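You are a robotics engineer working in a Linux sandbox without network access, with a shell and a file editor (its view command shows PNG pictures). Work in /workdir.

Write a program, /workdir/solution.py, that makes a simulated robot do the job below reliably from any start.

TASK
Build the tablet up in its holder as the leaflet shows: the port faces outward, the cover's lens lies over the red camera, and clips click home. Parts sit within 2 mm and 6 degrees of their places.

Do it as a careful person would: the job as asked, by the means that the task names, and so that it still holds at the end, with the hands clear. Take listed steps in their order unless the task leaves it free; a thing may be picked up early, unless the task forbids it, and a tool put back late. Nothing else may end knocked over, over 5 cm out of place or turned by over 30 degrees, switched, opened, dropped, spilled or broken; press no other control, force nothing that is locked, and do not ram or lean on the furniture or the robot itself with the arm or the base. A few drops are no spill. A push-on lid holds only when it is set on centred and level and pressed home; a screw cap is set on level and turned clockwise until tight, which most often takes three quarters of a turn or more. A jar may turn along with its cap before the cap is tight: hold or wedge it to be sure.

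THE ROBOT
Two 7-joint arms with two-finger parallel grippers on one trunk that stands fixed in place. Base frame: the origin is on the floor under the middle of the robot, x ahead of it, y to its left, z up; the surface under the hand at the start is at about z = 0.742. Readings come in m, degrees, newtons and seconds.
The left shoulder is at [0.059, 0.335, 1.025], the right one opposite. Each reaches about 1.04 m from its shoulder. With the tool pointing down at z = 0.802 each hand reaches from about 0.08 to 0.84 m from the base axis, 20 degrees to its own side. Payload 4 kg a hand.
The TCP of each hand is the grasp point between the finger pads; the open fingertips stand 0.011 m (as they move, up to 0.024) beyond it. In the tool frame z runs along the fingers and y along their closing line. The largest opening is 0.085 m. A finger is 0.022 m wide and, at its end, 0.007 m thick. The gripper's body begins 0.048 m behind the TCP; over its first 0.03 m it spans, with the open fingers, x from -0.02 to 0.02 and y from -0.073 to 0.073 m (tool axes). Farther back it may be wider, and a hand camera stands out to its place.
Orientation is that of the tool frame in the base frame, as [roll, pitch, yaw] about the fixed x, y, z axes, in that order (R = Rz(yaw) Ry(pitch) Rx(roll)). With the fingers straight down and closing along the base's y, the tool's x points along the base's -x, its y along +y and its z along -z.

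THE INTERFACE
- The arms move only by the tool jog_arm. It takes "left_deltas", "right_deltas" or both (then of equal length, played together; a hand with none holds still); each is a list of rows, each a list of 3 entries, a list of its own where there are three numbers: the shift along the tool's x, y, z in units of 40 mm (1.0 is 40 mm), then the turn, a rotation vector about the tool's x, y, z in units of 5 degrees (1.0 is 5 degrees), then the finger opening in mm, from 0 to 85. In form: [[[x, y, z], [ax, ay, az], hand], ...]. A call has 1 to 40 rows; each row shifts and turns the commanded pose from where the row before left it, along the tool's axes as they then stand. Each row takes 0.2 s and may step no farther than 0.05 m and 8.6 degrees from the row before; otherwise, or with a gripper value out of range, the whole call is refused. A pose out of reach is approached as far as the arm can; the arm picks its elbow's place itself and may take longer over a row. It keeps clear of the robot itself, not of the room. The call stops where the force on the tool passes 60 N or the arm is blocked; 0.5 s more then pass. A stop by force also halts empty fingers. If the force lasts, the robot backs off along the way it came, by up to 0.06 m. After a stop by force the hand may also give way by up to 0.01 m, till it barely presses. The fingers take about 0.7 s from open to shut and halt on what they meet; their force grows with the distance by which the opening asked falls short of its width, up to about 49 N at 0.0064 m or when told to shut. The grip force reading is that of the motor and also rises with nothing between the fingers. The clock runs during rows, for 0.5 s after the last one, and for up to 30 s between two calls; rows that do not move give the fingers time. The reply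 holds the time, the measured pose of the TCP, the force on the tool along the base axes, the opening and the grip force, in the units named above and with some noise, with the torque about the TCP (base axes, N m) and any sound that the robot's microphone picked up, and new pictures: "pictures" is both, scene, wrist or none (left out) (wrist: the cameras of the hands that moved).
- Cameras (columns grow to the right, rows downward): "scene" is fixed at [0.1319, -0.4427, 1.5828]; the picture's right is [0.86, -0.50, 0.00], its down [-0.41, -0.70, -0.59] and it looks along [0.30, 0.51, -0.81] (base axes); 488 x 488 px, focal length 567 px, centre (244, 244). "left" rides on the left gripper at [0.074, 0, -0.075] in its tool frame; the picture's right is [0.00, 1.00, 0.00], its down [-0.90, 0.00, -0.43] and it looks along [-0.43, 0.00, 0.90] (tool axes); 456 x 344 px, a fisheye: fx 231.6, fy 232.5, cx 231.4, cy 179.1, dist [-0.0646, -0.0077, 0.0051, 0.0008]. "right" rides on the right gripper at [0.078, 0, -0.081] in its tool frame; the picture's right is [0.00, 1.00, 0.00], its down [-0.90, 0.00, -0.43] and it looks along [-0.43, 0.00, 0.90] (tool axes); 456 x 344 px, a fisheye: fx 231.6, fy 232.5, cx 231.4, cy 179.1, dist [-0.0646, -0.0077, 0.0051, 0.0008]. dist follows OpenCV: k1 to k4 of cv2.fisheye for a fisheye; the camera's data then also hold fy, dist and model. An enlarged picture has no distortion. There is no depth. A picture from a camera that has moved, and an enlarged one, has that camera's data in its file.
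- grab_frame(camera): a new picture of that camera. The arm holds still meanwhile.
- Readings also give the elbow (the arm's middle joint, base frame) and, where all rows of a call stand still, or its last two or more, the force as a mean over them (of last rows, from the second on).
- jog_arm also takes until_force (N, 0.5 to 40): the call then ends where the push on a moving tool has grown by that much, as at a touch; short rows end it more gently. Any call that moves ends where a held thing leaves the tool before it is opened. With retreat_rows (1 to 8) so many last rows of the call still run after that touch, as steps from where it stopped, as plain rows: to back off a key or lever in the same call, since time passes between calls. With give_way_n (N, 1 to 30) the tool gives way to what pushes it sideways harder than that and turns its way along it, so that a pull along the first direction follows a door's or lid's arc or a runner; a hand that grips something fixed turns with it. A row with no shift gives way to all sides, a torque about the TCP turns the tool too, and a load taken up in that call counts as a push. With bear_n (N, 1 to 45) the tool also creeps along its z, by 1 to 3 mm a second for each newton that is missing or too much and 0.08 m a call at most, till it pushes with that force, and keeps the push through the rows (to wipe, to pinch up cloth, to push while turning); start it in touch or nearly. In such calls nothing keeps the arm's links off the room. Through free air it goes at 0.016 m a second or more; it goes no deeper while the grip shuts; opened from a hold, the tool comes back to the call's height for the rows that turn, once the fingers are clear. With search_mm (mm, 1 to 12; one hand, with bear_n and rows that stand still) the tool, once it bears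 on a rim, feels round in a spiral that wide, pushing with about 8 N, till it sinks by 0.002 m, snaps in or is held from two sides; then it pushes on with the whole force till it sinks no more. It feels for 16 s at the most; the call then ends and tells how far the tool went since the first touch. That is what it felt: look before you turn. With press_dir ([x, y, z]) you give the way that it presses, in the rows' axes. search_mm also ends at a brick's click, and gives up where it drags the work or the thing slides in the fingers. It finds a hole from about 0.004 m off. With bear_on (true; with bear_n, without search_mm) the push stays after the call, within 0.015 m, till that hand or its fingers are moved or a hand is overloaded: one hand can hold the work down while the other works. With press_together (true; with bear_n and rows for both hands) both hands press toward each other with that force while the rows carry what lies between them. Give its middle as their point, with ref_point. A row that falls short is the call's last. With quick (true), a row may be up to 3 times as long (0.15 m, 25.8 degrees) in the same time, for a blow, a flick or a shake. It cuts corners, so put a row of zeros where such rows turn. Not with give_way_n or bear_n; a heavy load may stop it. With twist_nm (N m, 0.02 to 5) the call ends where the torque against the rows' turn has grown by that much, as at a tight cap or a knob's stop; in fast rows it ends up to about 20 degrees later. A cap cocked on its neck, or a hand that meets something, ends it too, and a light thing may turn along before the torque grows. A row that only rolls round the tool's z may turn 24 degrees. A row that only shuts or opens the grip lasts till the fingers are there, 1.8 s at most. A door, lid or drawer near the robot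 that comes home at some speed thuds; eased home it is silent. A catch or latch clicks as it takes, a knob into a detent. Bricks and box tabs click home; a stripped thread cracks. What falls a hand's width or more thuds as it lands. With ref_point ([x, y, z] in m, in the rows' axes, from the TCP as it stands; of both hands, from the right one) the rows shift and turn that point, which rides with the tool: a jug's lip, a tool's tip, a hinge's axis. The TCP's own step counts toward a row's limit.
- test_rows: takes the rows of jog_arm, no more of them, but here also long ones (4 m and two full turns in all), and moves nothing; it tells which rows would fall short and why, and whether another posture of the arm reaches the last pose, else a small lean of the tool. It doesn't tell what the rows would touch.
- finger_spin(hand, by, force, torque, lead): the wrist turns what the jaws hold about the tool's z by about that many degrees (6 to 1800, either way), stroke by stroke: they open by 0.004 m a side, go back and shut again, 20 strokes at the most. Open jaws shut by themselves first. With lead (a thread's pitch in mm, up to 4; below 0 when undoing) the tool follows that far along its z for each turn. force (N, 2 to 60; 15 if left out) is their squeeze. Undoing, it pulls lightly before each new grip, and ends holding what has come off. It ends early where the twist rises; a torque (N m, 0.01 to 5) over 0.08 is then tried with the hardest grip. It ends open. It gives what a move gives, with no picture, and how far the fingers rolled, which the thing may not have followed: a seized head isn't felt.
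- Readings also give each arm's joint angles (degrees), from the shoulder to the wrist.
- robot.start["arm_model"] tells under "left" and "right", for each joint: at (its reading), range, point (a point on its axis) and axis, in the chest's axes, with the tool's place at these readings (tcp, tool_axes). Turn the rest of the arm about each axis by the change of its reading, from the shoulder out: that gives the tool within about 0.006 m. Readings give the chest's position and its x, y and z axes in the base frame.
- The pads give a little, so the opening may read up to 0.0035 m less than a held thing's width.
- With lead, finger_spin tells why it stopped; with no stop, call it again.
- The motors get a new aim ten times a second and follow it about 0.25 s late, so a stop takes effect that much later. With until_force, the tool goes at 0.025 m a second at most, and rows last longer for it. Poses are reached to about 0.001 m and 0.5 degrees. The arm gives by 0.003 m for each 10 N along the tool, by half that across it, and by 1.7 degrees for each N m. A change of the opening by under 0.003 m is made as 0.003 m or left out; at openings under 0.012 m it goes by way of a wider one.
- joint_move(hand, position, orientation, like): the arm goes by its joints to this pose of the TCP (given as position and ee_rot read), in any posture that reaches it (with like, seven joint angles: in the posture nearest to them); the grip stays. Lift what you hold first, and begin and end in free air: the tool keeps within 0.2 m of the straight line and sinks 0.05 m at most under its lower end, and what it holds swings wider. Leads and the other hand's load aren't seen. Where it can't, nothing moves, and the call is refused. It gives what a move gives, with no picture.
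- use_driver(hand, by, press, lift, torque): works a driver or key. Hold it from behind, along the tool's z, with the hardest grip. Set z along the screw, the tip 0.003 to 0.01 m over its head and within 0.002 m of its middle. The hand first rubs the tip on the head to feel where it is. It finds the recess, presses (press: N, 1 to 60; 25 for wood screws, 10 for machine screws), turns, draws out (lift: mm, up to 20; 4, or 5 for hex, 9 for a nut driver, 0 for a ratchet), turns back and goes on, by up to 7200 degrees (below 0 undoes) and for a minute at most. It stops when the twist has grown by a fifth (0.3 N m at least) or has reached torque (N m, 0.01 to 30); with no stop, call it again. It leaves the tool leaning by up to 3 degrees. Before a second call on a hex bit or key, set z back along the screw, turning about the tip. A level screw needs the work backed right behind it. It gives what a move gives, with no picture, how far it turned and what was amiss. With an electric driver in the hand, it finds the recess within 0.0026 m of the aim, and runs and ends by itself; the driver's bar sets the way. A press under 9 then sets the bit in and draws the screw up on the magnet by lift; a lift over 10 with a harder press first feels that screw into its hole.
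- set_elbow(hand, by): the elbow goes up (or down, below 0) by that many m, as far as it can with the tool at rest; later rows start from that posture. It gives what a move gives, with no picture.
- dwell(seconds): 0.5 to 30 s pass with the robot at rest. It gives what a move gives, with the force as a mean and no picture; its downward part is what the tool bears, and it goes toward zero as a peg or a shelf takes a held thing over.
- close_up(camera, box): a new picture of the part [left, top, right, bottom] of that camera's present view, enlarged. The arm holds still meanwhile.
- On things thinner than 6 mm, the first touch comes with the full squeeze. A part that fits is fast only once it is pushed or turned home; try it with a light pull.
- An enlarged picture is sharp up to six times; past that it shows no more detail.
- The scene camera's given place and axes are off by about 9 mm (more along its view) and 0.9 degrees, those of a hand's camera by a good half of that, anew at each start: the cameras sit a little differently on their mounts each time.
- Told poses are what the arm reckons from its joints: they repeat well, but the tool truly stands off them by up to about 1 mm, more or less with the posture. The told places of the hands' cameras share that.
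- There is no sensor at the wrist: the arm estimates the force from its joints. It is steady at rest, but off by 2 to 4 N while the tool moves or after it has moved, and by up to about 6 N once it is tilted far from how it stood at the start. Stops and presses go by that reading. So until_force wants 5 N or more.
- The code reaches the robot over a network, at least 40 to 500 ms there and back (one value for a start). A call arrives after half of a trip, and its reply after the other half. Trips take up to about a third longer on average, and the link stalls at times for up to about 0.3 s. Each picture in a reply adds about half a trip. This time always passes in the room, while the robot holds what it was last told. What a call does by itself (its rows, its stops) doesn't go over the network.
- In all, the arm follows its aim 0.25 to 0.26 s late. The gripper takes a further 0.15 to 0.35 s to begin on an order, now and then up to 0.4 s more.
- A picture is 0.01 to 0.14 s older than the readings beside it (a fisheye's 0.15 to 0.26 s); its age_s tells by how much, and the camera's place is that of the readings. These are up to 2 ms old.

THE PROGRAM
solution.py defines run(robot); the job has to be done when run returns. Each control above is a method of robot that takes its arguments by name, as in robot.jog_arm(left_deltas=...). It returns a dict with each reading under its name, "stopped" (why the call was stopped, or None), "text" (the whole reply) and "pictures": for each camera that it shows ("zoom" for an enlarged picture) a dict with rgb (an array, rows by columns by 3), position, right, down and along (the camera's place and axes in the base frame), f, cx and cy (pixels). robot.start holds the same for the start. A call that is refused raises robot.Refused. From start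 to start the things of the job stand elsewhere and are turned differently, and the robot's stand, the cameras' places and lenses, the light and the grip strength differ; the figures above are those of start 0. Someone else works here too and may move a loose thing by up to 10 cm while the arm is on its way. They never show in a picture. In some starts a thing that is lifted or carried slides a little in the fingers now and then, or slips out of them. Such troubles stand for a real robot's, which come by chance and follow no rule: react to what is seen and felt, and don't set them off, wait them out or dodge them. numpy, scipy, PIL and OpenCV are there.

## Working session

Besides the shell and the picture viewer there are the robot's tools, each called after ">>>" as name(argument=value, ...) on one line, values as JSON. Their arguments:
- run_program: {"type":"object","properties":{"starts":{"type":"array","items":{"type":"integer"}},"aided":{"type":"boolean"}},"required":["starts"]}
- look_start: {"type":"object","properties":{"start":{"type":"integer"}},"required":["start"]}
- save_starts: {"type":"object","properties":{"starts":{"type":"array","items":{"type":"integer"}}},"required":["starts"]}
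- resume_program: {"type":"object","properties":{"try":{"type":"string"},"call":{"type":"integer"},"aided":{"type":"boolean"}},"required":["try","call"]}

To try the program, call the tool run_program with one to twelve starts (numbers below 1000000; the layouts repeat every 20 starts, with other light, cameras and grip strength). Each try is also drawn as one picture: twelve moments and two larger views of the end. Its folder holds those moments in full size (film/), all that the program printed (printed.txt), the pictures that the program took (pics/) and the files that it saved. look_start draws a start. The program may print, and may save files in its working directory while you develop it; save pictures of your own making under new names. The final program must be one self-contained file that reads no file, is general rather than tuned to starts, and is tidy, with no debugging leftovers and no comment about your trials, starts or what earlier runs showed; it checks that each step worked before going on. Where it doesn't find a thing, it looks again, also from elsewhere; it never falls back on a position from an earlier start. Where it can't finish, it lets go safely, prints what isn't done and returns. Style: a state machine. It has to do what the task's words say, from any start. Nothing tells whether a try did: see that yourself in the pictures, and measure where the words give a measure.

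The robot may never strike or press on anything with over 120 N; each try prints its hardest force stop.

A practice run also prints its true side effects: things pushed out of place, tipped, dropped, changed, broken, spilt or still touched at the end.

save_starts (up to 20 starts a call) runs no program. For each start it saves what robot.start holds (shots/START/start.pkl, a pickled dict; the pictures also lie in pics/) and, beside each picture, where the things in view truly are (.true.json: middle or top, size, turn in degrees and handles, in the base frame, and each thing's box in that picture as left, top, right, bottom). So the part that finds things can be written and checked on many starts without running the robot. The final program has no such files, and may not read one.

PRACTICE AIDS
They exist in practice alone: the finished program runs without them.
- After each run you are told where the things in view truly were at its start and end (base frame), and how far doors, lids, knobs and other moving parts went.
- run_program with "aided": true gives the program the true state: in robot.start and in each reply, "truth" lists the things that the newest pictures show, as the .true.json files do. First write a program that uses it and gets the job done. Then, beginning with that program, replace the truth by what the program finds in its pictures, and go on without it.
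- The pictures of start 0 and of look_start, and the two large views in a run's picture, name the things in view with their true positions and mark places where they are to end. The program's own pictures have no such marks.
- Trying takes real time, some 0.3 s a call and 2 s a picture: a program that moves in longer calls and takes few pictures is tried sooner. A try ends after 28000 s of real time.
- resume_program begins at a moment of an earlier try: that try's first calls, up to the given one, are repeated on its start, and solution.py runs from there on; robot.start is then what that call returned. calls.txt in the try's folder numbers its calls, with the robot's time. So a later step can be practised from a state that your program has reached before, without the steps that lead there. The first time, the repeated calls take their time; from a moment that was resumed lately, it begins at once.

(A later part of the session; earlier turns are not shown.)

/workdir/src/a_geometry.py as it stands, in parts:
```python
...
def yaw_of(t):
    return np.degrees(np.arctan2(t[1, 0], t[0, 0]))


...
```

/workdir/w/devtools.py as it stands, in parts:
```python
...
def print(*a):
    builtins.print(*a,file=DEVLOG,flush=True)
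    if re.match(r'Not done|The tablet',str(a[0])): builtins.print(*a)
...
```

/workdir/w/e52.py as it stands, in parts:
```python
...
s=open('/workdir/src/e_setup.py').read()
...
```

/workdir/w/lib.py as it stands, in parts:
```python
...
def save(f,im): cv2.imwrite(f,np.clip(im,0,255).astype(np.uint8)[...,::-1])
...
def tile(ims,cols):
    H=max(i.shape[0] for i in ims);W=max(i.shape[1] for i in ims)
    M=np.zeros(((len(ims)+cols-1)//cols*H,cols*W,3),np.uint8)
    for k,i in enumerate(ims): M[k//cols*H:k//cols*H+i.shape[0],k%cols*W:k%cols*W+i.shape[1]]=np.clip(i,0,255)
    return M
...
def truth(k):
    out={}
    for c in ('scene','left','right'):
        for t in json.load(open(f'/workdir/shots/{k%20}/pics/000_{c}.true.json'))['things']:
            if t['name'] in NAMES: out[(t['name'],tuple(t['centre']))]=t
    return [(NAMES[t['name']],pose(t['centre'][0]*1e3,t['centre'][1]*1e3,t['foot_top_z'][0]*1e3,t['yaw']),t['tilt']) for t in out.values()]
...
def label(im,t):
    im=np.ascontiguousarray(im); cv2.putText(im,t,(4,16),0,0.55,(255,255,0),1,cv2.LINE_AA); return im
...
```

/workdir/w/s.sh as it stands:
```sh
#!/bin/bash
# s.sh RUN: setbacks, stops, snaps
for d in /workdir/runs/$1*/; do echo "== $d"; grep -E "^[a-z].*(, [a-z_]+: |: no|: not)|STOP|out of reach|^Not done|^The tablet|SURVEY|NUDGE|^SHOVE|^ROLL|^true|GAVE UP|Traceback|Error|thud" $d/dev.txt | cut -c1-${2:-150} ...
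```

>>> run_program(starts=[303,304,307,309,310,311], aided=true)

```text
start 303: the program ran to its end; ended at 1335 s after 479 calls; force stops 0; side effects: none; picture: runs/045_start303/film.png
truly, at the start (base frame, m): tablet speaker middle [0.375, -0.083, 0.745], turned -110.0 degrees; tablet speaker middle [0.587, 0.178, 0.745], turned -89.0 degrees; antenna block middle [0.292, 0.172, 0.745], turned 11.0 degrees; vibration motor middle [0.374, -0.149, 0.745], turned -88.0 degrees; charging port board middle [0.42, 0.061, 0.745], turned 128.0 degrees; large camera middle [0.351, 0.001, 0.746], turned 147.0 degrees; small camera middle [0.451, -0.092, 0.745], turned -142.0 degrees; tablet main board middle [0.44, -0.175, 0.751], turned -90.0 degrees; tablet battery middle [0.593, -0.127, 0.745], turned 162.0 degrees; tablet battery middle [0.688, -0.23, 0.743], turned -96.0 degrees; battery bridge middle [0.337, -0.24, 0.744], turned -164.0 degrees; battery bridge middle [0.302, -0.013, 0.744], turned 42.0 degrees; shield can middle [0.392, -0.197, 0.744], turned 147.0 degrees; card reader middle [0.493, -0.095, 0.744], turned 13.0 degrees; modem module middle [0.262, -0.056, 0.742], turned -10.0 degrees; tablet back cover middle [0.444, 0.229, 0.753], turned 4.0 degrees
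truly, at the end (base frame, m): tablet speaker middle [0.49, -0.041, 0.757], turned -90.0 degrees; tablet speaker middle [0.491, 0.121, 0.757], turned -90.0 degrees; antenna block middle [0.53, 0.123, 0.757], turned -90.0 degrees; vibration motor middle [0.526, -0.041, 0.757], turned -75.0 degrees; charging port board middle [0.553, -0.045, 0.757], turned -90.0 degrees; large camera middle [0.562, 0.118, 0.758], turned -180.0 degrees; tablet main board middle [0.56, 0.04, 0.756], turned -90.0 degrees; tablet battery middle [0.503, 0.074, 0.757], turned -90.0 degrees; tablet battery middle [0.502, 0.007, 0.757], turned -90.0 degrees; battery bridge middle [0.542, 0.007, 0.759], turned 90.0 degrees; battery bridge middle [0.542, 0.073, 0.759], turned 90.0 degrees; shield can middle [0.563, 0.04, 0.759], turned 90.0 degrees; card reader middle [0.566, 0.071, 0.759], turned -90.0 degrees; modem module middle [0.566, 0.009, 0.759], turned -90.0 degrees; tablet back cover middle [0.52, 0.04, 0.768], turned -90.0 degrees; tablet pen middle [0.478, 0.04, 0.77], turned -90.0 degrees
The tablet is built.

start 304: the program ran to its end; ended at 479 s after 186 calls; force stops 0; side effects: none; picture: runs/045_start304/film.png
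truly, at the start (base frame, m): tablet speaker middle [0.412, 0.198, 0.745], turned -68.0 degrees; tablet speaker middle [0.342, 0.216, 0.745], turned 142.0 degrees; antenna block middle [0.263, 0.348, 0.743], turned -152.0 degrees; vibration motor middle [0.364, 0.032, 0.745], turned -162.0 degrees; charging port board middle [0.462, -0.054, 0.745], turned -94.0 degrees; large camera middle [0.373, -0.001, 0.746], turned -4.0 degrees; small camera middle [0.305, 0.086, 0.745], turned -113.0 degrees; tablet main board middle [0.393, -0.096, 0.744], turned -90.0 degrees; tablet battery middle [0.324, -0.081, 0.745], turned -2.0 degrees; tablet battery middle [0.54, -0.061, 0.745], turned 95.0 degrees; battery bridge middle [0.265, -0.002, 0.742], turned -109.0 degrees; battery bridge middle [0.423, 0.098, 0.744], turned 140.0 degrees; shield can middle [0.356, 0.149, 0.744], turned -161.0 degrees; card reader middle [0.612, 0.176, 0.744], turned 73.0 degrees; modem module middle [0.284, -0.184, 0.744], turned -151.0 degrees; tablet back cover middle [0.512, 0.303, 0.753], turned 0.0 degrees
truly, at the end (base frame, m): tablet speaker middle [0.49, 0.009, 0.757], turned -90.0 degrees; tablet speaker middle [0.49, 0.171, 0.757], turned 90.0 degrees; antenna block middle [0.264, 0.356, 0.743], turned -176.0 degrees; vibration motor middle [0.364, 0.032, 0.745], turned -162.0 degrees; charging port board middle [0.462, -0.054, 0.745], turned -94.0 degrees; large camera middle [0.562, 0.168, 0.758], turned 0.0 degrees; small camera middle [0.305, 0.086, 0.745], turned -113.0 degrees; tablet main board middle [0.393, -0.096, 0.744], turned -90.0 degrees; tablet battery middle [0.324, -0.081, 0.745], turned -2.0 degrees; tablet battery middle [0.54, -0.061, 0.745], turned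 95.0 degrees; battery bridge middle [0.265, -0.002, 0.742], turned -109.0 degrees; battery bridge middle [0.423, 0.098, 0.744], turned 140.0 degrees; shield can middle [0.356, 0.149, 0.744], turned -161.0 degrees; card reader middle [0.612, 0.176, 0.744], turned 73.0 degrees; modem module middle [0.284, -0.184, 0.744], turned -151.0 degrees; tablet back cover middle [0.537, 0.321, 0.753], turned 0.0 degrees
Not done: antenna, small camera, port board, vibration motor, main board, modem, card reader, shield can, left battery, right battery, left bridge, right bridge, cover, pen

start 307: the program ran to its end; ended at 2311 s after 751 calls; force stops 0; side effects: tab motor on the floor; picture: runs/045_start307/film.png
truly, at the start (base frame, m): tablet speaker middle [0.346, 0.086, 0.745], turned -140.0 degrees; tablet speaker middle [0.296, 0.373, 0.745], turned -43.0 degrees; antenna block middle [0.323, -0.103, 0.745], turned 49.0 degrees; vibration motor middle [0.261, -0.005, 0.743], turned 68.0 degrees; charging port board middle [0.397, 0.002, 0.745], turned 98.0 degrees; large camera middle [0.263, 0.174, 0.744], turned -56.0 degrees; small camera middle [0.397, 0.045, 0.745], turned 176.0 degrees; tablet main board middle [0.44, -0.125, 0.751], turned -90.0 degrees; tablet battery middle [0.57, -0.064, 0.745], turned -104.0 degrees; tablet battery middle [0.546, -0.176, 0.745], turned -171.0 degrees; battery bridge middle [0.399, 0.193, 0.744], turned -77.0 degrees; battery bridge middle [0.392, -0.106, 0.744], turned 55.0 degrees; shield can middle [0.611, -0.158, 0.744], turned 54.0 degrees; card reader middle [0.477, -0.156, 0.744], turned -164.0 degrees; modem module middle [0.339, -0.061, 0.744], turned -108.0 degrees; tablet back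 cover middle [0.508, 0.299, 0.753], turned -3.0 degrees
truly, at the end (base frame, m): tablet speaker middle [0.491, 0.009, 0.757], turned 90.0 degrees; tablet speaker middle [0.49, 0.171, 0.757], turned -90.0 degrees; antenna block middle [0.53, 0.173, 0.757], turned 90.0 degrees; vibration motor middle [0.456, 2.191, 0.007], turned 92.0 degrees; charging port board middle [0.553, 0.005, 0.757], turned -89.0 degrees; large camera middle [0.562, 0.168, 0.758], turned -89.0 degrees; small camera middle [0.566, 0.026, 0.757], turned 90.0 degrees; tablet main board middle [0.432, -0.126, 0.764], turned -81.0 degrees; tablet battery middle [0.57, -0.064, 0.745], turned -104.0 degrees; tablet battery middle [0.546, -0.176, 0.745], turned -171.0 degrees; battery bridge middle [0.399, 0.193, 0.744], turned -77.0 degrees; battery bridge middle [0.392, -0.106, 0.744], turned 55.0 degrees; shield can middle [0.611, -0.158, 0.744], turned 54.0 degrees; card reader middle [0.477, -0.156, 0.744], turned -164.0 degrees; modem module middle [0.339, -0.061, 0.744], turned -108.0 degrees; tablet back cover middle [0.508, 0.299, 0.753], turned -3.0 degrees
Not done: vibration motor, main board, modem, card reader, shield can, left battery, right battery, left bridge, right bridge, cover, pen

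start 309: the program ran to its end; ended at 1214 s after 484 calls; force stops 0; side effects: none; picture: runs/045_start309/film.png
truly, at the start (base frame, m): tablet speaker middle [0.337, 0.198, 0.745], turned 158.0 degrees; tablet speaker middle [0.389, 0.033, 0.745], turned -178.0 degrees; antenna block middle [0.363, 0.278, 0.745], turned 36.0 degrees; vibration motor middle [0.379, -0.02, 0.745], turned -30.0 degrees; charging port board middle [0.306, 0.092, 0.745], turned 82.0 degrees; large camera middle [0.292, -0.227, 0.746], turned 120.0 degrees; small camera middle [0.42, -0.038, 0.745], turned 180.0 degrees; tablet main board middle [0.353, -0.105, 0.744], turned -83.0 degrees; tablet battery middle [0.362, -0.218, 0.745], turned 109.0 degrees; tablet battery middle [0.513, -0.147, 0.745], turned 108.0 degrees; battery bridge middle [0.286, -0.096, 0.744], turned 25.0 degrees; battery bridge middle [0.266, 0.176, 0.743], turned 123.0 degrees; shield can middle [0.613, -0.114, 0.744], turned -156.0 degrees; card reader middle [0.322, 0.004, 0.744], turned -15.0 degrees; modem module middle [0.614, 0.055, 0.744], turned 137.0 degrees; tablet back cover middle [0.512, 0.253, 0.753], turned 0.0 degrees
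truly, at the end (base frame, m): tablet speaker middle [0.491, -0.041, 0.757], turned 90.0 degrees; tablet speaker middle [0.491, 0.122, 0.757], turned 90.0 degrees; antenna block middle [0.531, 0.124, 0.757], turned -90.0 degrees; vibration motor middle [0.526, -0.04, 0.757], turned -21.0 degrees; charging port board middle [0.554, -0.044, 0.757], turned -90.0 degrees; large camera middle [0.562, 0.119, 0.758], turned -90.0 degrees; small camera middle [0.566, -0.024, 0.757], turned 0.0 degrees; tablet main board middle [0.56, 0.041, 0.756], turned -91.0 degrees; tablet battery middle [0.502, 0.074, 0.757], turned -90.0 degrees; tablet battery middle [0.502, 0.008, 0.757], turned -90.0 degrees; battery bridge middle [0.542, 0.074, 0.759], turned 90.0 degrees; battery bridge middle [0.542, 0.008, 0.759], turned 90.0 degrees; shield can middle [0.563, 0.041, 0.759], turned -90.0 degrees; card reader middle [0.566, 0.072, 0.759], turned -90.0 degrees; modem module middle [0.565, 0.01, 0.759], turned 89.0 degrees; tablet back cover middle [0.52, 0.041, 0.768], turned -90.0 degrees
The tablet is built.

start 310: the program ran to its end; ended at 1199 s after 501 calls; force stops 0; side effects: none; picture: runs/045_start310/film.png
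truly, at the start (base frame, m): tablet speaker middle [0.42, 0.141, 0.745], turned 124.0 degrees; tablet speaker middle [0.511, -0.019, 0.745], turned -117.0 degrees; antenna block middle [0.361, -0.022, 0.743], turned 173.0 degrees; vibration motor middle [0.581, -0.233, 0.745], turned -132.0 degrees; charging port board middle [0.453, -0.072, 0.745], turned -154.0 degrees; large camera middle [0.714, -0.029, 0.746], turned 49.0 degrees; small camera middle [0.723, 0.013, 0.745], turned 130.0 degrees; tablet main board middle [0.533, -0.257, 0.751], turned -91.0 degrees; tablet battery middle [0.664, -0.216, 0.745], turned -91.0 degrees; tablet battery middle [0.65, -0.298, 0.745], turned -76.0 degrees; battery bridge middle [0.526, -0.154, 0.744], turned 177.0 degrees; battery bridge middle [0.441, -0.019, 0.744], turned -153.0 degrees; shield can middle [0.473, -0.131, 0.744], turned 128.0 degrees; card reader middle [0.478, -0.272, 0.744], turned 35.0 degrees; modem module middle [0.532, -0.117, 0.744], turned 95.0 degrees; tablet back cover middle [0.606, 0.12, 0.753], turned 0.0 degrees
truly, at the end (base frame, m): tablet speaker middle [0.59, -0.14, 0.757], turned 91.0 degrees; tablet speaker middle [0.59, 0.022, 0.757], turned -90.0 degrees; antenna block middle [0.63, 0.023, 0.757], turned 90.0 degrees; charging port board middle [0.654, -0.144, 0.757], turned -90.0 degrees; tablet main board middle [0.66, -0.06, 0.756], turned -90.0 degrees; tablet battery middle [0.602, -0.026, 0.757], turned -90.0 degrees; tablet battery middle [0.603, -0.093, 0.757], turned -90.0 degrees; battery bridge middle [0.642, -0.026, 0.759], turned -90.0 degrees; battery bridge middle [0.642, -0.092, 0.759], turned -90.0 degrees; shield can middle [0.663, -0.06, 0.759], turned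 90.0 degrees; card reader middle [0.665, -0.029, 0.759], turned 90.0 degrees; modem module middle [0.665, -0.091, 0.759], turned 90.0 degrees; tablet back cover middle [0.62, -0.059, 0.768], turned -90.0 degrees; tablet pen middle [0.578, -0.059, 0.77], turned -90.0 degrees; round cell middle [0.44, 0.475, 0.751], turned -180.0 degrees; round cell middle [0.44, 0.525, 0.751], turned -180.0 degrees
The tablet is built.

start 311: the program ran to its end; ended at 1290 s after 555 calls; force stops 0; side effects: tab modem on the floor; picture: runs/045_start311/film.png
truly, at the start (base frame, m): tablet speaker middle [0.376, 0.125, 0.745], turned -57.0 degrees; tablet speaker middle [0.369, 0.252, 0.745], turned 116.0 degrees; antenna block middle [0.664, 0.113, 0.745], turned -92.0 degrees; vibration motor middle [0.312, -0.167, 0.743], turned 24.0 degrees; charging port board middle [0.392, -0.074, 0.745], turned -70.0 degrees; large camera middle [0.405, 0.037, 0.746], turned -146.0 degrees; small camera middle [0.392, 0.31, 0.745], turned 92.0 degrees; tablet main board middle [0.396, -0.168, 0.744], turned -60.0 degrees; tablet battery middle [0.583, -0.11, 0.745], turned -86.0 degrees; tablet battery middle [0.574, -0.205, 0.745], turned -108.0 degrees; battery bridge middle [0.653, -0.139, 0.744], turned -102.0 degrees; battery bridge middle [0.475, -0.236, 0.744], turned 111.0 degrees; shield can middle [0.45, -0.286, 0.744], turned -101.0 degrees; card reader middle [0.422, 0.226, 0.744], turned 46.0 degrees; modem module middle [0.313, -0.049, 0.742], turned 3.0 degrees; tablet back cover middle [0.556, 0.268, 0.753], turned 0.0 degrees
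truly, at the end (base frame, m): tablet speaker middle [0.54, -0.041, 0.757], turned -90.0 degrees; tablet speaker middle [0.54, 0.122, 0.757], turned 90.0 degrees; antenna block middle [0.58, 0.123, 0.757], turned -91.0 degrees; vibration motor middle [0.575, -0.041, 0.757], turned 43.0 degrees; charging port board middle [0.602, -0.045, 0.757], turned -90.0 degrees; large camera middle [0.612, 0.118, 0.758], turned 90.0 degrees; small camera middle [0.614, -0.025, 0.757], turned 88.0 degrees; tablet main board middle [0.609, 0.04, 0.756], turned -90.0 degrees; tablet battery middle [0.583, -0.11, 0.745], turned -86.0 degrees; tablet battery middle [0.574, -0.205, 0.745], turned -108.0 degrees; battery bridge middle [0.653, -0.139, 0.744], turned -102.0 degrees; battery bridge middle [0.475, -0.236, 0.744], turned 111.0 degrees; shield can middle [0.45, -0.286, 0.744], turned -101.0 degrees; card reader middle [0.422, 0.226, 0.744], turned 46.0 degrees; modem module middle [0.153, -0.097, 0.002], turned -159.0 degrees; tablet back cover middle [0.556, 0.268, 0.753], turned 0.0 degrees
Not done: modem, card reader, shield can, left battery, right battery, left bridge, right bridge, cover, pen
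```

```bash
cd /workdir; w/s.sh 045 190 30
```

```text
== /workdir/runs/045_start303/
      1 The tablet is built.
snaps: 7
== /workdir/runs/045_start304/
      1    [134] STOP stopped in row 4 (left hand): the held thing left the tool; the commanded pose is now the measured one
      1 antenna, pick: the fingers did not close on it
      1 SHOVE antenna [call 139, 373 s, cpu 84]
      1 antenna, shove: no arm reaches it
      1    [148] STOP stopped in row 3 (left hand): the held thing left the tool; the commanded pose is now the measured one
      1 antenna, pick: the fingers did not close on it
      1 SHOVE antenna [call 156, 411 s, cpu 89]
      1 antenna, shove: no arm reaches it
      1 NUDGE antenna [call 158, 415 s, cpu 90]
      1 antenna, nudge: no arm reaches it
      1 SHOVE antenna [call 160, 418 s, cpu 91]
      1 antenna, shove: no arm reaches it
      1 SHOVE antenna [call 164, 430 s, cpu 95]
      1 antenna, shove: no arm reaches it
      1 NUDGE antenna [call 166, 433 s, cpu 96]
      1 antenna, nudge: no arm reaches it
      1 SHOVE antenna [call 168, 436 s, cpu 97]
      1 antenna, shove: no arm reaches it
      1 SHOVE antenna [call 172, 448 s, cpu 101]
      1 antenna, shove: no arm reaches it
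      1 NUDGE antenna [call 174, 451 s, cpu 102]
      1 antenna, nudge: no arm reaches it
      1 SHOVE antenna [call 176, 455 s, cpu 103]
      1 antenna, shove: no arm reaches it
      1 SHOVE antenna [call 180, 468 s, cpu 107]
      1 antenna, shove: no arm reaches it
      1 NUDGE antenna [call 182, 471 s, cpu 109]
      1 antenna, nudge: no arm reaches it
      1 SHOVE antenna [call 184, 474 s, cpu 110]
      1 antenna, shove: no arm reaches it
snaps: 0
== /workdir/runs/045_start307/
      3 vibration motor, pick: the fingers did not close on it
      1 SHOVE vibration motor [call 236, 703 s, cpu 217]
      1    [241] heard: thud thud
      1 SURVEY vibration motor [call 261, 787 s, cpu 229]
      1 SURVEY vibration motor [call 315, 943 s, cpu 277]
      1 SURVEY vibration motor [call 371, 1104 s, cpu 322]
      1 vibration motor, pick: a finger met something beside it
      2 vibration motor, pick: the fingers did not close on it
      1 SHOVE vibration motor [call 552, 1687 s, cpu 536]
      1 vibration motor, pick: a finger met something beside it
      2 vibration motor, pick: the fingers did not close on it
      1 NUDGE vibration motor [call 708, 2195 s, cpu 726]
      1 SURVEY vibration motor [call 749, 2306 s, cpu 751]
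      1 vibration motor: not found
      1 Not done: vibration motor, main board, modem, card reader, shield can, left battery, right battery, left bridge, right bridge, cover, pen
snaps: 0
== /workdir/runs/045_start309/
      1    [157] STOP stopped in row 15 (left hand): the held thing left the tool; the commanded pose is now the measured one
      1 small camera, carry: it slipped out of the fingers
      1 shield can, check: it lies off its place
      1 The tablet is built.
snaps: 7
== /workdir/runs/045_start310/
      1 antenna, pick: the fingers did not close on it
      1 The tablet is built.
snaps: 7
== /workdir/runs/045_start311/
      3 modem, pick: the fingers did not close on it
      1 SHOVE modem [call 274, 667 s, cpu 215]
      1    [279] heard: thud thud
      1 SURVEY modem [call 317, 763 s, cpu 231]
      1 SURVEY modem [call 389, 925 s, cpu 281]
      1 SURVEY modem [call 462, 1084 s, cpu 323]
      1 SURVEY modem [call 553, 1286 s, cpu 375]
      1 modem: not found
      1 Not done: modem, card reader, shield can, left battery, right battery, left bridge, right bridge, cover, pen
snaps: 0
```

```bash
cd /workdir; f=runs/045_start304/dev.txt; n=$(grep -n 'FIND antenna' $f | head -1 | cut -d: -f1); sed -n "$((n-2)),+70p" $f | cut -c1-230
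```

```text
CHOOSE large camera [call 124, 322 s, cpu 70]
     leads [(265.0, 349.0, 742.0, 26), (357.0, 149.0, 742.0, 113), (411.0, 198.0, 742.0, 113), (341.0, 215.0, 742.0, 139), (421.0, 95.0, 742.0, 139)]
FIND antenna [call 124, 322 s, cpu 78]
     pinpoint 0.68
     #34 fit_freely ANTENNA q=0.63 [263.46 348.68 742.33] yaw 28.4 tilt 0.3 d [-0.02 -0.02 -0.07 -0.11 -0.24 -0.66]
APPROACH antenna [call 127, 343 s, cpu 80]
     #35 fit_freely ANTENNA q=0.83 [263.3  348.48 742.27] yaw 28.1 tilt 0.3 d [-0.24 -0.1  -0.06  0.24 -0.04 -0.27]
PICK antenna [call 129, 348 s, cpu 81]
     grip left hand [264.35 346.51 772.43] yaw -62 rel [  0.     2.24  30.16 -19.61  19.61  88.44] w 12.0 room 3.6 bite 1.6 True cost 1.64 expo 0
     feel 768.6 tips 744.5 rel [ 0.35 -0.11  5.88] [-0.1, -1.0, 6.9]
   [134] STOP stopped in row 4 (left hand): the held thing left the tool; the commanded pose is now the measured one
     fingers 7.0 -> 7.7, 0 N [-1.2, -0.1, 1.9]
     fingers 15.5 -> 15.6, 0 N [-1.0, -0.1, 1.8]
antenna, pick: the fingers did not close on it
RECOVER antenna [call 136, 362 s, cpu 81]
FIND antenna [call 137, 364 s, cpu 81]
     pinpoint 0.63
     #36 fit_freely ANTENNA q=0.45 [269.76 356.98 742.34] yaw -0.1 tilt 0.1 d [ 0.52 -0.07 -0.06 -0.02 -0.05 -0.07]
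     #37 fit ANTENNA q=1.00 [270.49 357.37 738.3 ] yaw -0.1 tilt 5.4 d [  1.87   0.83 -10.1    0.44  -5.4   -0.09]
     #38 fit ANTENNA q=0.99 [270.46 357.35 738.67] yaw -0.1 tilt 5.1 d [  2.24   1.14 -13.73   0.55  -5.11  -0.09]
     #39 fit ANTENNA q=0.73 [270.24 357.33 740.74] yaw -0.1 tilt 4.5 d [  3.15   2.05 -22.66   2.13  -3.97  -0.02]
     #40 fit ANTENNA q=0.90 [270.47 357.97 738.48] yaw -0.2 tilt 9.1 d [  1.74  -4.26  -8.2  -14.46  -4.91   1.12]
     #41 fit ANTENNA q=0.88 [270.45 357.94 738.59] yaw -0.2 tilt 8.6 d [  5.6   -2.55  -7.55  -8.53 -20.23   1.73]
     #42 fit ANTENNA q=0.99 [270.52 357.39 737.99] yaw -0.1 tilt 5.2 d [  5.93   0.5   -4.82   0.39 -27.23  -0.01]
     #43 fit ANTENNA q=1.00 [270.5  357.36 738.18] yaw -0.1 tilt 5.2 d [  5.68   4.63  -7.38  15.69 -20.74  -0.79]
     #44 fit ANTENNA q=0.99 [270.51 357.35 738.13] yaw -0.1 tilt 5.5 d [ 1.79  6.31 -7.75 21.97 -5.45 -1.16]
     #45 fit ANTENNA q=1.00 [270.52 357.36 738.11] yaw -0.1 tilt 6.1 d [-2.24  4.79 -8.39 15.63  9.54 -0.95]
     #46 fit ANTENNA q=1.00 [270.54 357.39 737.95] yaw -0.1 tilt 6.3 d [-3.19  0.5  -5.97  0.35 15.72 -0.17]
     #47 fit ANTENNA q=0.93 [270.48 357.97 738.43] yaw -0.2 tilt 9.2 d [-2.27 -2.69 -8.64 -8.17 10.14 -0.08]
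     #48 fit ANTENNA q=0.90 [270.47 358.01 738.43] yaw -0.2 tilt 9.6 d [  2.07 -10.69  -8.42 -33.84  -4.72   2.01]
     #49 fit ANTENNA q=0.87 [270.44 357.98 738.58] yaw -0.2 tilt 8.9 d [ 10.41  -6.73  -7.09 -22.32 -33.94   3.31]
     #50 fit ANTENNA q=0.99 [270.5  357.39 738.  ] yaw -0.1 tilt 5.0 d [  9.76   0.56  -2.62   0.4  -46.98   0.05]
     #51 fit ANTENNA q=0.99 [270.49 357.33 738.26] yaw -0.1 tilt 5.0 d [ 10.26   9.15  -6.07  29.66 -34.56  -1.45]
     #52 fit ANTENNA q=0.59 [270.08 353.01 743.19] yaw -0.2 tilt 46.2 d [ 1.67  6.24 -6.01 -4.08 -2.74 -2.98]
     #53 fit ANTENNA q=1.00 [270.52 357.33 738.21] yaw -0.1 tilt 6.7 d [-6.61  9.72 -8.11 29.34 23.23 -1.82]
     #54 fit ANTENNA q=1.00 [270.55 357.39 737.98] yaw -0.1 tilt 6.8 d [-7.46  0.56 -4.73  0.34 35.19 -0.24]
     #55 fit ANTENNA q=0.94 [270.5  357.99 738.44] yaw -0.1 tilt 10.2 d [ -6.85  -7.32  -9.17 -21.92  23.09   0.1 ]
APPROACH antenna [call 139, 373 s, cpu 84]
SHOVE antenna [call 139, 373 s, cpu 84]
antenna, shove: no arm reaches it
RECOVER antenna [call 139, 373 s, cpu 84]
FIND antenna [call 139, 373 s, cpu 84]
     pinpoint 0.69
     #56 fit_freely ANTENNA q=0.61 [270.   357.21 742.34] yaw -0.1 tilt 0.1 d [ 0.21  0.09 -0.06  0.09  0.12 -0.11]
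APPROACH antenna [call 141, 378 s, cpu 85]
     #57 fit_freely ANTENNA q=0.92 [270.02 356.94 742.28] yaw -0.1 tilt 0.3 d [ 0.01 -0.27 -0.06 -0.3   0.07 -0.01]
PICK antenna [call 143, 383 s, cpu 85]
     grip left hand [270.02 359.17 771.94] yaw 90 rel [  0.     2.24  29.66 -19.61  19.61  88.44] w 12.0 room 3.1 bite 2.2 True cost 1.87 expo 0
     feel 768.4 tips 744.3 rel [-0.12  0.53  5.67] [-0.2, -1.5, 6.2]
   [148] STOP stopped in row 3 (left hand): the held thing left the tool; the commanded pose is now the measured one
     fingers 7.0 -> 6.5, 0 N [-0.9, -1.9, 5.6]
     fingers 15.5 -> 15.6, 0 N [-1.0, -2.3, 2.7]
antenna, pick: the fingers did not close on it
RECOVER antenna [call 150, 397 s, cpu 85]
RELOCATE antenna [call 151, 398 s, cpu 85]
     #58 fit built q=0.84 [521.37  90.78 753.86] yaw -90.0 tilt 0.0 d [-0.9   0.65  0.16 -0.01  0.02  0.09]
FIND antenna [call 154, 403 s, cpu 88]
     pinpoint 0.69
     #59 fit_freely ANTENNA q=0.60 [264.59 356.18 742.33] yaw 3.6 tilt 0.3 d [ 0.08 -0.03 -0.07  0.08 -0.24  0.26]
APPROACH antenna [call 156, 411 s, cpu 89]
SHOVE antenna [call 156, 411 s, cpu 89]
antenna, shove: no arm reaches it
RECOVER antenna [call 156, 411 s, cpu 89]
FIND antenna [call 156, 411 s, cpu 89]
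     pinpoint 0.66
     #60 fit_freely ANTENNA q=0.63 [264.87 356.23 742.35] yaw 3.7 tilt 0.3 d [ 0.29  0.03 -0.05  0.25 -0.02  0.37]
APPROACH antenna [call 158, 415 s, cpu 90]
NUDGE antenna [call 158, 415 s, cpu 90]
antenna, nudge: no arm reaches it
RECOVER antenna [call 158, 415 s, cpu 90]
FIND antenna [call 158, 415 s, cpu 90]
```

```bash
cd /workdir; f=runs/045_start311/dev.txt; n=$(grep -n 'FIND modem' $f | head -1 | cut -d: -f1); sed -n "$((n-2)),+40p" $f | cut -c1-230; echo; f=runs/045_start307/dev.txt; n=$(grep -n 'FIND vibration' $f | head -1 | cut -d: -f1); sed -n "$((n-2)),+40p" $f | cut -c1-230
```

```text
CHOOSE main board [call 232, 557 s, cpu 177]
     leads [(313.0, -49.0, 742.0, 0), (406.0, 34.0, 742.0, 122), (393.0, 311.0, 742.0, 95), (418.0, -193.0, 742.0, 122), (371.0, 251.0, 742.0, 27)]
FIND modem [call 232, 557 s, cpu 183]
     pinpoint 0.75
     #68 fit_freely MODEM q=0.88 [313.15 -49.81 742.21] yaw 2.8 tilt 0.1 d [ 0.3  -0.07 -0.05  0.11 -0.07  0.28]
APPROACH modem [call 234, 569 s, cpu 185]
     #69 fit_freely MODEM q=0.99 [312.1  -49.49 742.16] yaw 3.3 tilt 0.3 d [-1.04  0.36 -0.06  0.09  0.35  0.53]
PICK modem [call 236, 574 s, cpu 187]
     grip right hand [314.6  -49.35 767.3 ] yaw 3 rel [ 2.5   0.   25.14  0.    0.    0.  ] w 13.0 room 1.0 bite 2.0 True cost -0.39 expo 0
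     feel 766.2 tips 742.2 rel [ 0.3  -0.15  6.01] [0.5, 2.0, 3.1]
     fingers 8.0 -> 7.6, 0 N [-0.1, 1.3, 4.3]
     fingers 16.5 -> 16.7, 0 N [0.2, 0.5, 0.2]
modem, pick: the fingers did not close on it
RECOVER modem [call 243, 590 s, cpu 187]
FIND modem [call 244, 591 s, cpu 187]
     pinpoint 0.78
     #70 fit_freely MODEM q=1.00 [312.82 -49.7  742.22] yaw 3.5 tilt 0.3 d [ 0.24  0.03 -0.04 -0.31 -0.04  1.05]
APPROACH modem [call 246, 598 s, cpu 191]
     #71 fit_freely MODEM q=0.90 [312.72 -49.54 742.16] yaw 3.3 tilt 0.2 d [-0.09  0.17 -0.06  0.14  0.04 -0.2 ]
PICK modem [call 248, 605 s, cpu 197]
     grip right hand [313.28 -59.22 769.02] yaw -87 rel [ -0.    -9.69  26.85  19.61  19.61 -88.44] w 18.0 room 0.4 bite 3.4 True cost 1.67 expo 0
     feel 768.2 tips 744.4 rel [ 0.02 -0.48  5.82] [0.5, 1.3, 3.7]
     fingers 13.0 -> 13.2, 0 N [0.0, 1.3, 6.3]
     fingers 21.5 -> 21.3, 0 N [0.4, 0.9, 2.7]
modem, pick: the fingers did not close on it
RECOVER modem [call 255, 620 s, cpu 197]
FIND modem [call 256, 621 s, cpu 197]
     pinpoint 0.75
     #72 fit_freely MODEM q=0.95 [314.56 -49.25 742.22] yaw 9.2 tilt 0.3 d [ 0.15 -0.18 -0.04 -0.31  0.04 -2.38]
APPROACH modem [call 258, 626 s, cpu 201]
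     #73 fit_freely MODEM q=0.84 [314.47 -49.14 742.17] yaw 9.0 tilt 0.2 d [-0.07  0.12 -0.06  0.09 -0.06 -0.18]
PICK modem [call 260, 633 s, cpu 206]
     grip right hand [315.99 -58.71 769.02] yaw -81 rel [ -0.    -9.69  26.85  19.61  19.61 -88.44] w 18.0 room 0.4 bite 3.4 True cost 1.66 expo 0
     feel 768.1 tips 744.2 rel [ 0.71 -0.49  5.72] [-1.4, -0.7, 5.3]
     fingers 13.0 -> 13.2, 0 N [0.2, 0.8, 4.1]
     fingers 21.5 -> 21.3, 0 N [0.7, 0.2, 1.3]
modem, pick: the fingers did not close on it
RECOVER modem [call 267, 648 s, cpu 206]
RELOCATE modem [call 268, 649 s, cpu 206]
     #74 fit built q=0.66 [569.74  38.99 753.57] yaw -90.2 tilt 0.0 d [ 0.02 -0.3   0.07 -0.01  0.01 -0.02]
FIND modem [call 272, 658 s, cpu 209]

CHOOSE port board [call 191, 509 s, cpu 111]
     leads [(261.0, -4.0, 742.0, 0), (479.0, -156.0, 742.0, 0), (714.0, 209.0, 742.0, 0), (395.0, 192.0, 742.0, 0), (389.0, -103.0, 742.0, 0)]
FIND vibration motor [call 191, 509 s, cpu 112]
     pinpoint 0.79
     #54 fit_freely MOTOR q=0.92 [260.49  -5.54 741.95] yaw 15.9 tilt 0.0 d [ 0.01 -0.06  0.   -0.03  0.03  3.  ]
APPROACH vibration motor [call 193, 520 s, cpu 116]
     #55 fit_freely MOTOR q=0.97 [259.57  -5.68 741.94] yaw 11.8 tilt 0.1 d [-0.93  0.12 -0.01  0.03  0.06 -4.11]
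PICK vibration motor [call 195, 528 s, cpu 124]
     grip right hand [262.02  -5.17 768.79] yaw 12 rel [-0.    2.5  26.85  0.    0.   90.  ] w 12.6 room 2.7 bite 1.8 True cost -0.35 expo 0
     feel 766.0 tips 741.9 rel [-0.62 -0.23  6.01] [-0.9, 0.1, 2.6]
     fingers 7.6 -> 7.7, 1 N [-0.7, -0.6, 2.0]
     fingers 16.1 -> 16.5, 0 N [-0.4, -0.5, -1.1]
vibration motor, pick: the fingers did not close on it
RECOVER vibration motor [call 203, 548 s, cpu 124]
FIND vibration motor [call 204, 550 s, cpu 124]
     pinpoint 0.79
     #56 fit_freely MOTOR q=0.94 [260.63  -6.21 741.94] yaw -1.3 tilt 0.1 d [ -0.15  -0.09  -0.01  -0.15  -0.02 -11.68]
APPROACH vibration motor [call 206, 564 s, cpu 135]
     #57 fit_freely MOTOR q=0.97 [260.29  -6.98 741.93] yaw 4.3 tilt 0.2 d [-0.32 -0.77 -0.   -0.09  0.02  5.55]
PICK vibration motor [call 208, 580 s, cpu 158]
     grip right hand [256.85 -10.97 770.99] yaw 49 rel [ -0.    -5.26  29.05 -19.61  19.61  88.44] w 12.6 room 2.5 bite 2.8 True cost 2.19 expo 0
     feel 766.5 tips 742.5 rel [ 0.05 -0.23  4.13] [0.4, -0.7, 2.3]
     fingers 7.6 -> 8.4, 0 N [0.7, -0.3, -0.9]
     fingers 16.1 -> 16.5, 0 N [0.2, -0.1, -0.9]
vibration motor, pick: the fingers did not close on it
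RECOVER vibration motor [call 216, 610 s, cpu 159]
FIND vibration motor [call 217, 611 s, cpu 159]
     pinpoint 0.80
     #58 fit_freely MOTOR q=0.90 [261.01  -5.5  741.94] yaw 28.6 tilt 0.1 d [-0.22 -0.15 -0.01 -0.02  0.12 15.7 ]
APPROACH vibration motor [call 219, 631 s, cpu 172]
     #59 fit_freely MOTOR q=0.92 [261.26  -4.88 741.93] yaw 24.0 tilt 0.1 d [ 0.51  0.42 -0.01  0.   -0.03 -4.63]
PICK vibration motor [call 221, 647 s, cpu 195]
     grip right hand [263.15   0.03 770.98] yaw -111 rel [  0.    -5.26  29.05 -19.61  19.61  88.44] w 12.6 room 2.5 bite 2.8 True cost 2.36 expo 0
     feel 768.4 tips 744.4 rel [ 0.15 -0.03  6.04] [-0.6, -1.4, 4.3]
     fingers 7.6 -> 7.9, 0 N [0.1, -1.0, -1.0]
     fingers 16.1 -> 16.1, 0 N [0.0, -1.0, -1.0]
vibration motor, pick: the fingers did not close on it
RECOVER vibration motor [call 229, 675 s, cpu 195]
RELOCATE vibration motor [call 230, 676 s, cpu 195]
     #60 fit built q=0.69 [520.16  90.55 753.4 ] yaw -89.8 tilt 0.0 d [-0.1   0.24  0.12 -0.01  0.02  0.08]
FIND vibration motor [call 234, 686 s, cpu 198]
```

```bash
cd /workdir/w; cat > t66.py <<'E'
from lib import *
import re
for k in range(20):
    T=truth(k); out=[]
    for n,at,tilt in T:
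        if at[2,3]<741.4 or tilt>1.5 or abs(at[1,3])>330: out.append('%s(%.0f,%.0f,z%.0f,yaw%.0f,t%.0f)'%(n,at[0,3],at[1,3],at[2,3],yaw_of(at),tilt))
    print(k,len(T),' '.join(out))
ims=[cv2.resize(cv2.imread(f'/workdir/shots/{k}/pics/000_scene.png')[...,::-1],(320,320),interpolation=cv2.INTER_AREA) for k in range(20)]
save('a.png',tile([label(i,str(k)) for k,i in enumerate(ims)],5))
E
python3 t66.py; for s in 307 311; do grep -A4 '^SHOVE' ../runs/045_start$s/dev.txt | head -7 | cut -c1-150; done
```

```text
0 16 BOARD(463,-172,z742,yaw-92,t24) BRIDGE(265,16,z740,yaw77,t0)
1 16 ANTENNA(258,65,z740,yaw3,t0) BOARD(519,-260,z742,yaw-63,t3) BRIDGE(399,-347,z742,yaw-121,t0) SHIELD(670,-373,z740,yaw-72,t0)
2 16 SPEAKER(372,280,z740,yaw149,t9)
3 16 BATTERY(688,-230,z740,yaw-96,t0) MODEM(262,-56,z740,yaw-10,t0)
4 16 ANTENNA(263,348,z740,yaw-152,t0) BRIDGE(265,-2,z740,yaw-109,t0)
5 16 ANTENNA(470,373,z742,yaw39,t0) BRIDGE(359,86,z740,yaw160,t0)
6 16 
7 16 SPEAKER(296,373,z742,yaw-43,t0) MOTOR(261,-5,z740,yaw68,t0) LARGE_CAMERA(263,174,z740,yaw-56,t0)
8 16 SPEAKER(426,355,z742,yaw-68,t0) READER(605,-203,z740,yaw165,t10)
9 16 BRIDGE(266,176,z740,yaw123,t6)
10 16 ANTENNA(361,-22,z740,yaw173,t0)
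11 16 MOTOR(312,-167,z740,yaw24,t0) MODEM(313,-49,z740,yaw3,t0)
12 16 MODEM(365,90,z740,yaw-150,t6)
13 16 MOTOR(312,-60,z740,yaw-172,t0)
14 16 SHIELD(712,-301,z740,yaw-177,t0) READER(434,-336,z742,yaw120,t0)
15 16 ANTENNA(361,-277,z740,yaw-19,t0) LARGE_CAMERA(365,49,z740,yaw-2,t0) BRIDGE(506,-372,z742,yaw33,t0)
16 16 MOTOR(311,-167,z740,yaw32,t0) BATTERY(749,-245,z740,yaw-93,t0) MODEM(318,21,z740,yaw7,t7)
17 16 PORT(437,345,z742,yaw-154,t0) SMALL_CAMERA(479,353,z742,yaw-114,t0) PEN(464,184,z741,yaw-95,t9)
18 16 MODEM(312,22,z740,yaw-50,t0)
19 16 
SHOVE vibration motor [call 236, 703 s, cpu 217]
     feel 765.9 tips 742.0 rel [0.15 0.48 6.04] [-0.7, 0.6, 3.2]
   [241] heard: thud thud
FIND vibration motor [call 243, 732 s, cpu 217]
     leads []
--
SHOVE vibration motor [call 552, 1687 s, cpu 536]
SHOVE modem [call 274, 667 s, cpu 215]
     feel 766.2 tips 742.3 rel [0.22 0.63 6.13] [1.7, -1.0, 0.2]
   [279] heard: thud thud
FIND modem [call 281, 686 s, cpu 215]
     leads [(335.0, -27.0, 742.0, 0), (335.0, -76.0, 742.0, 0), (335.0, -66.0, 742.0, 0), (335.0, 33.0, 742.0, 0), (335.0, -174.0, 742.0, 0)]
```

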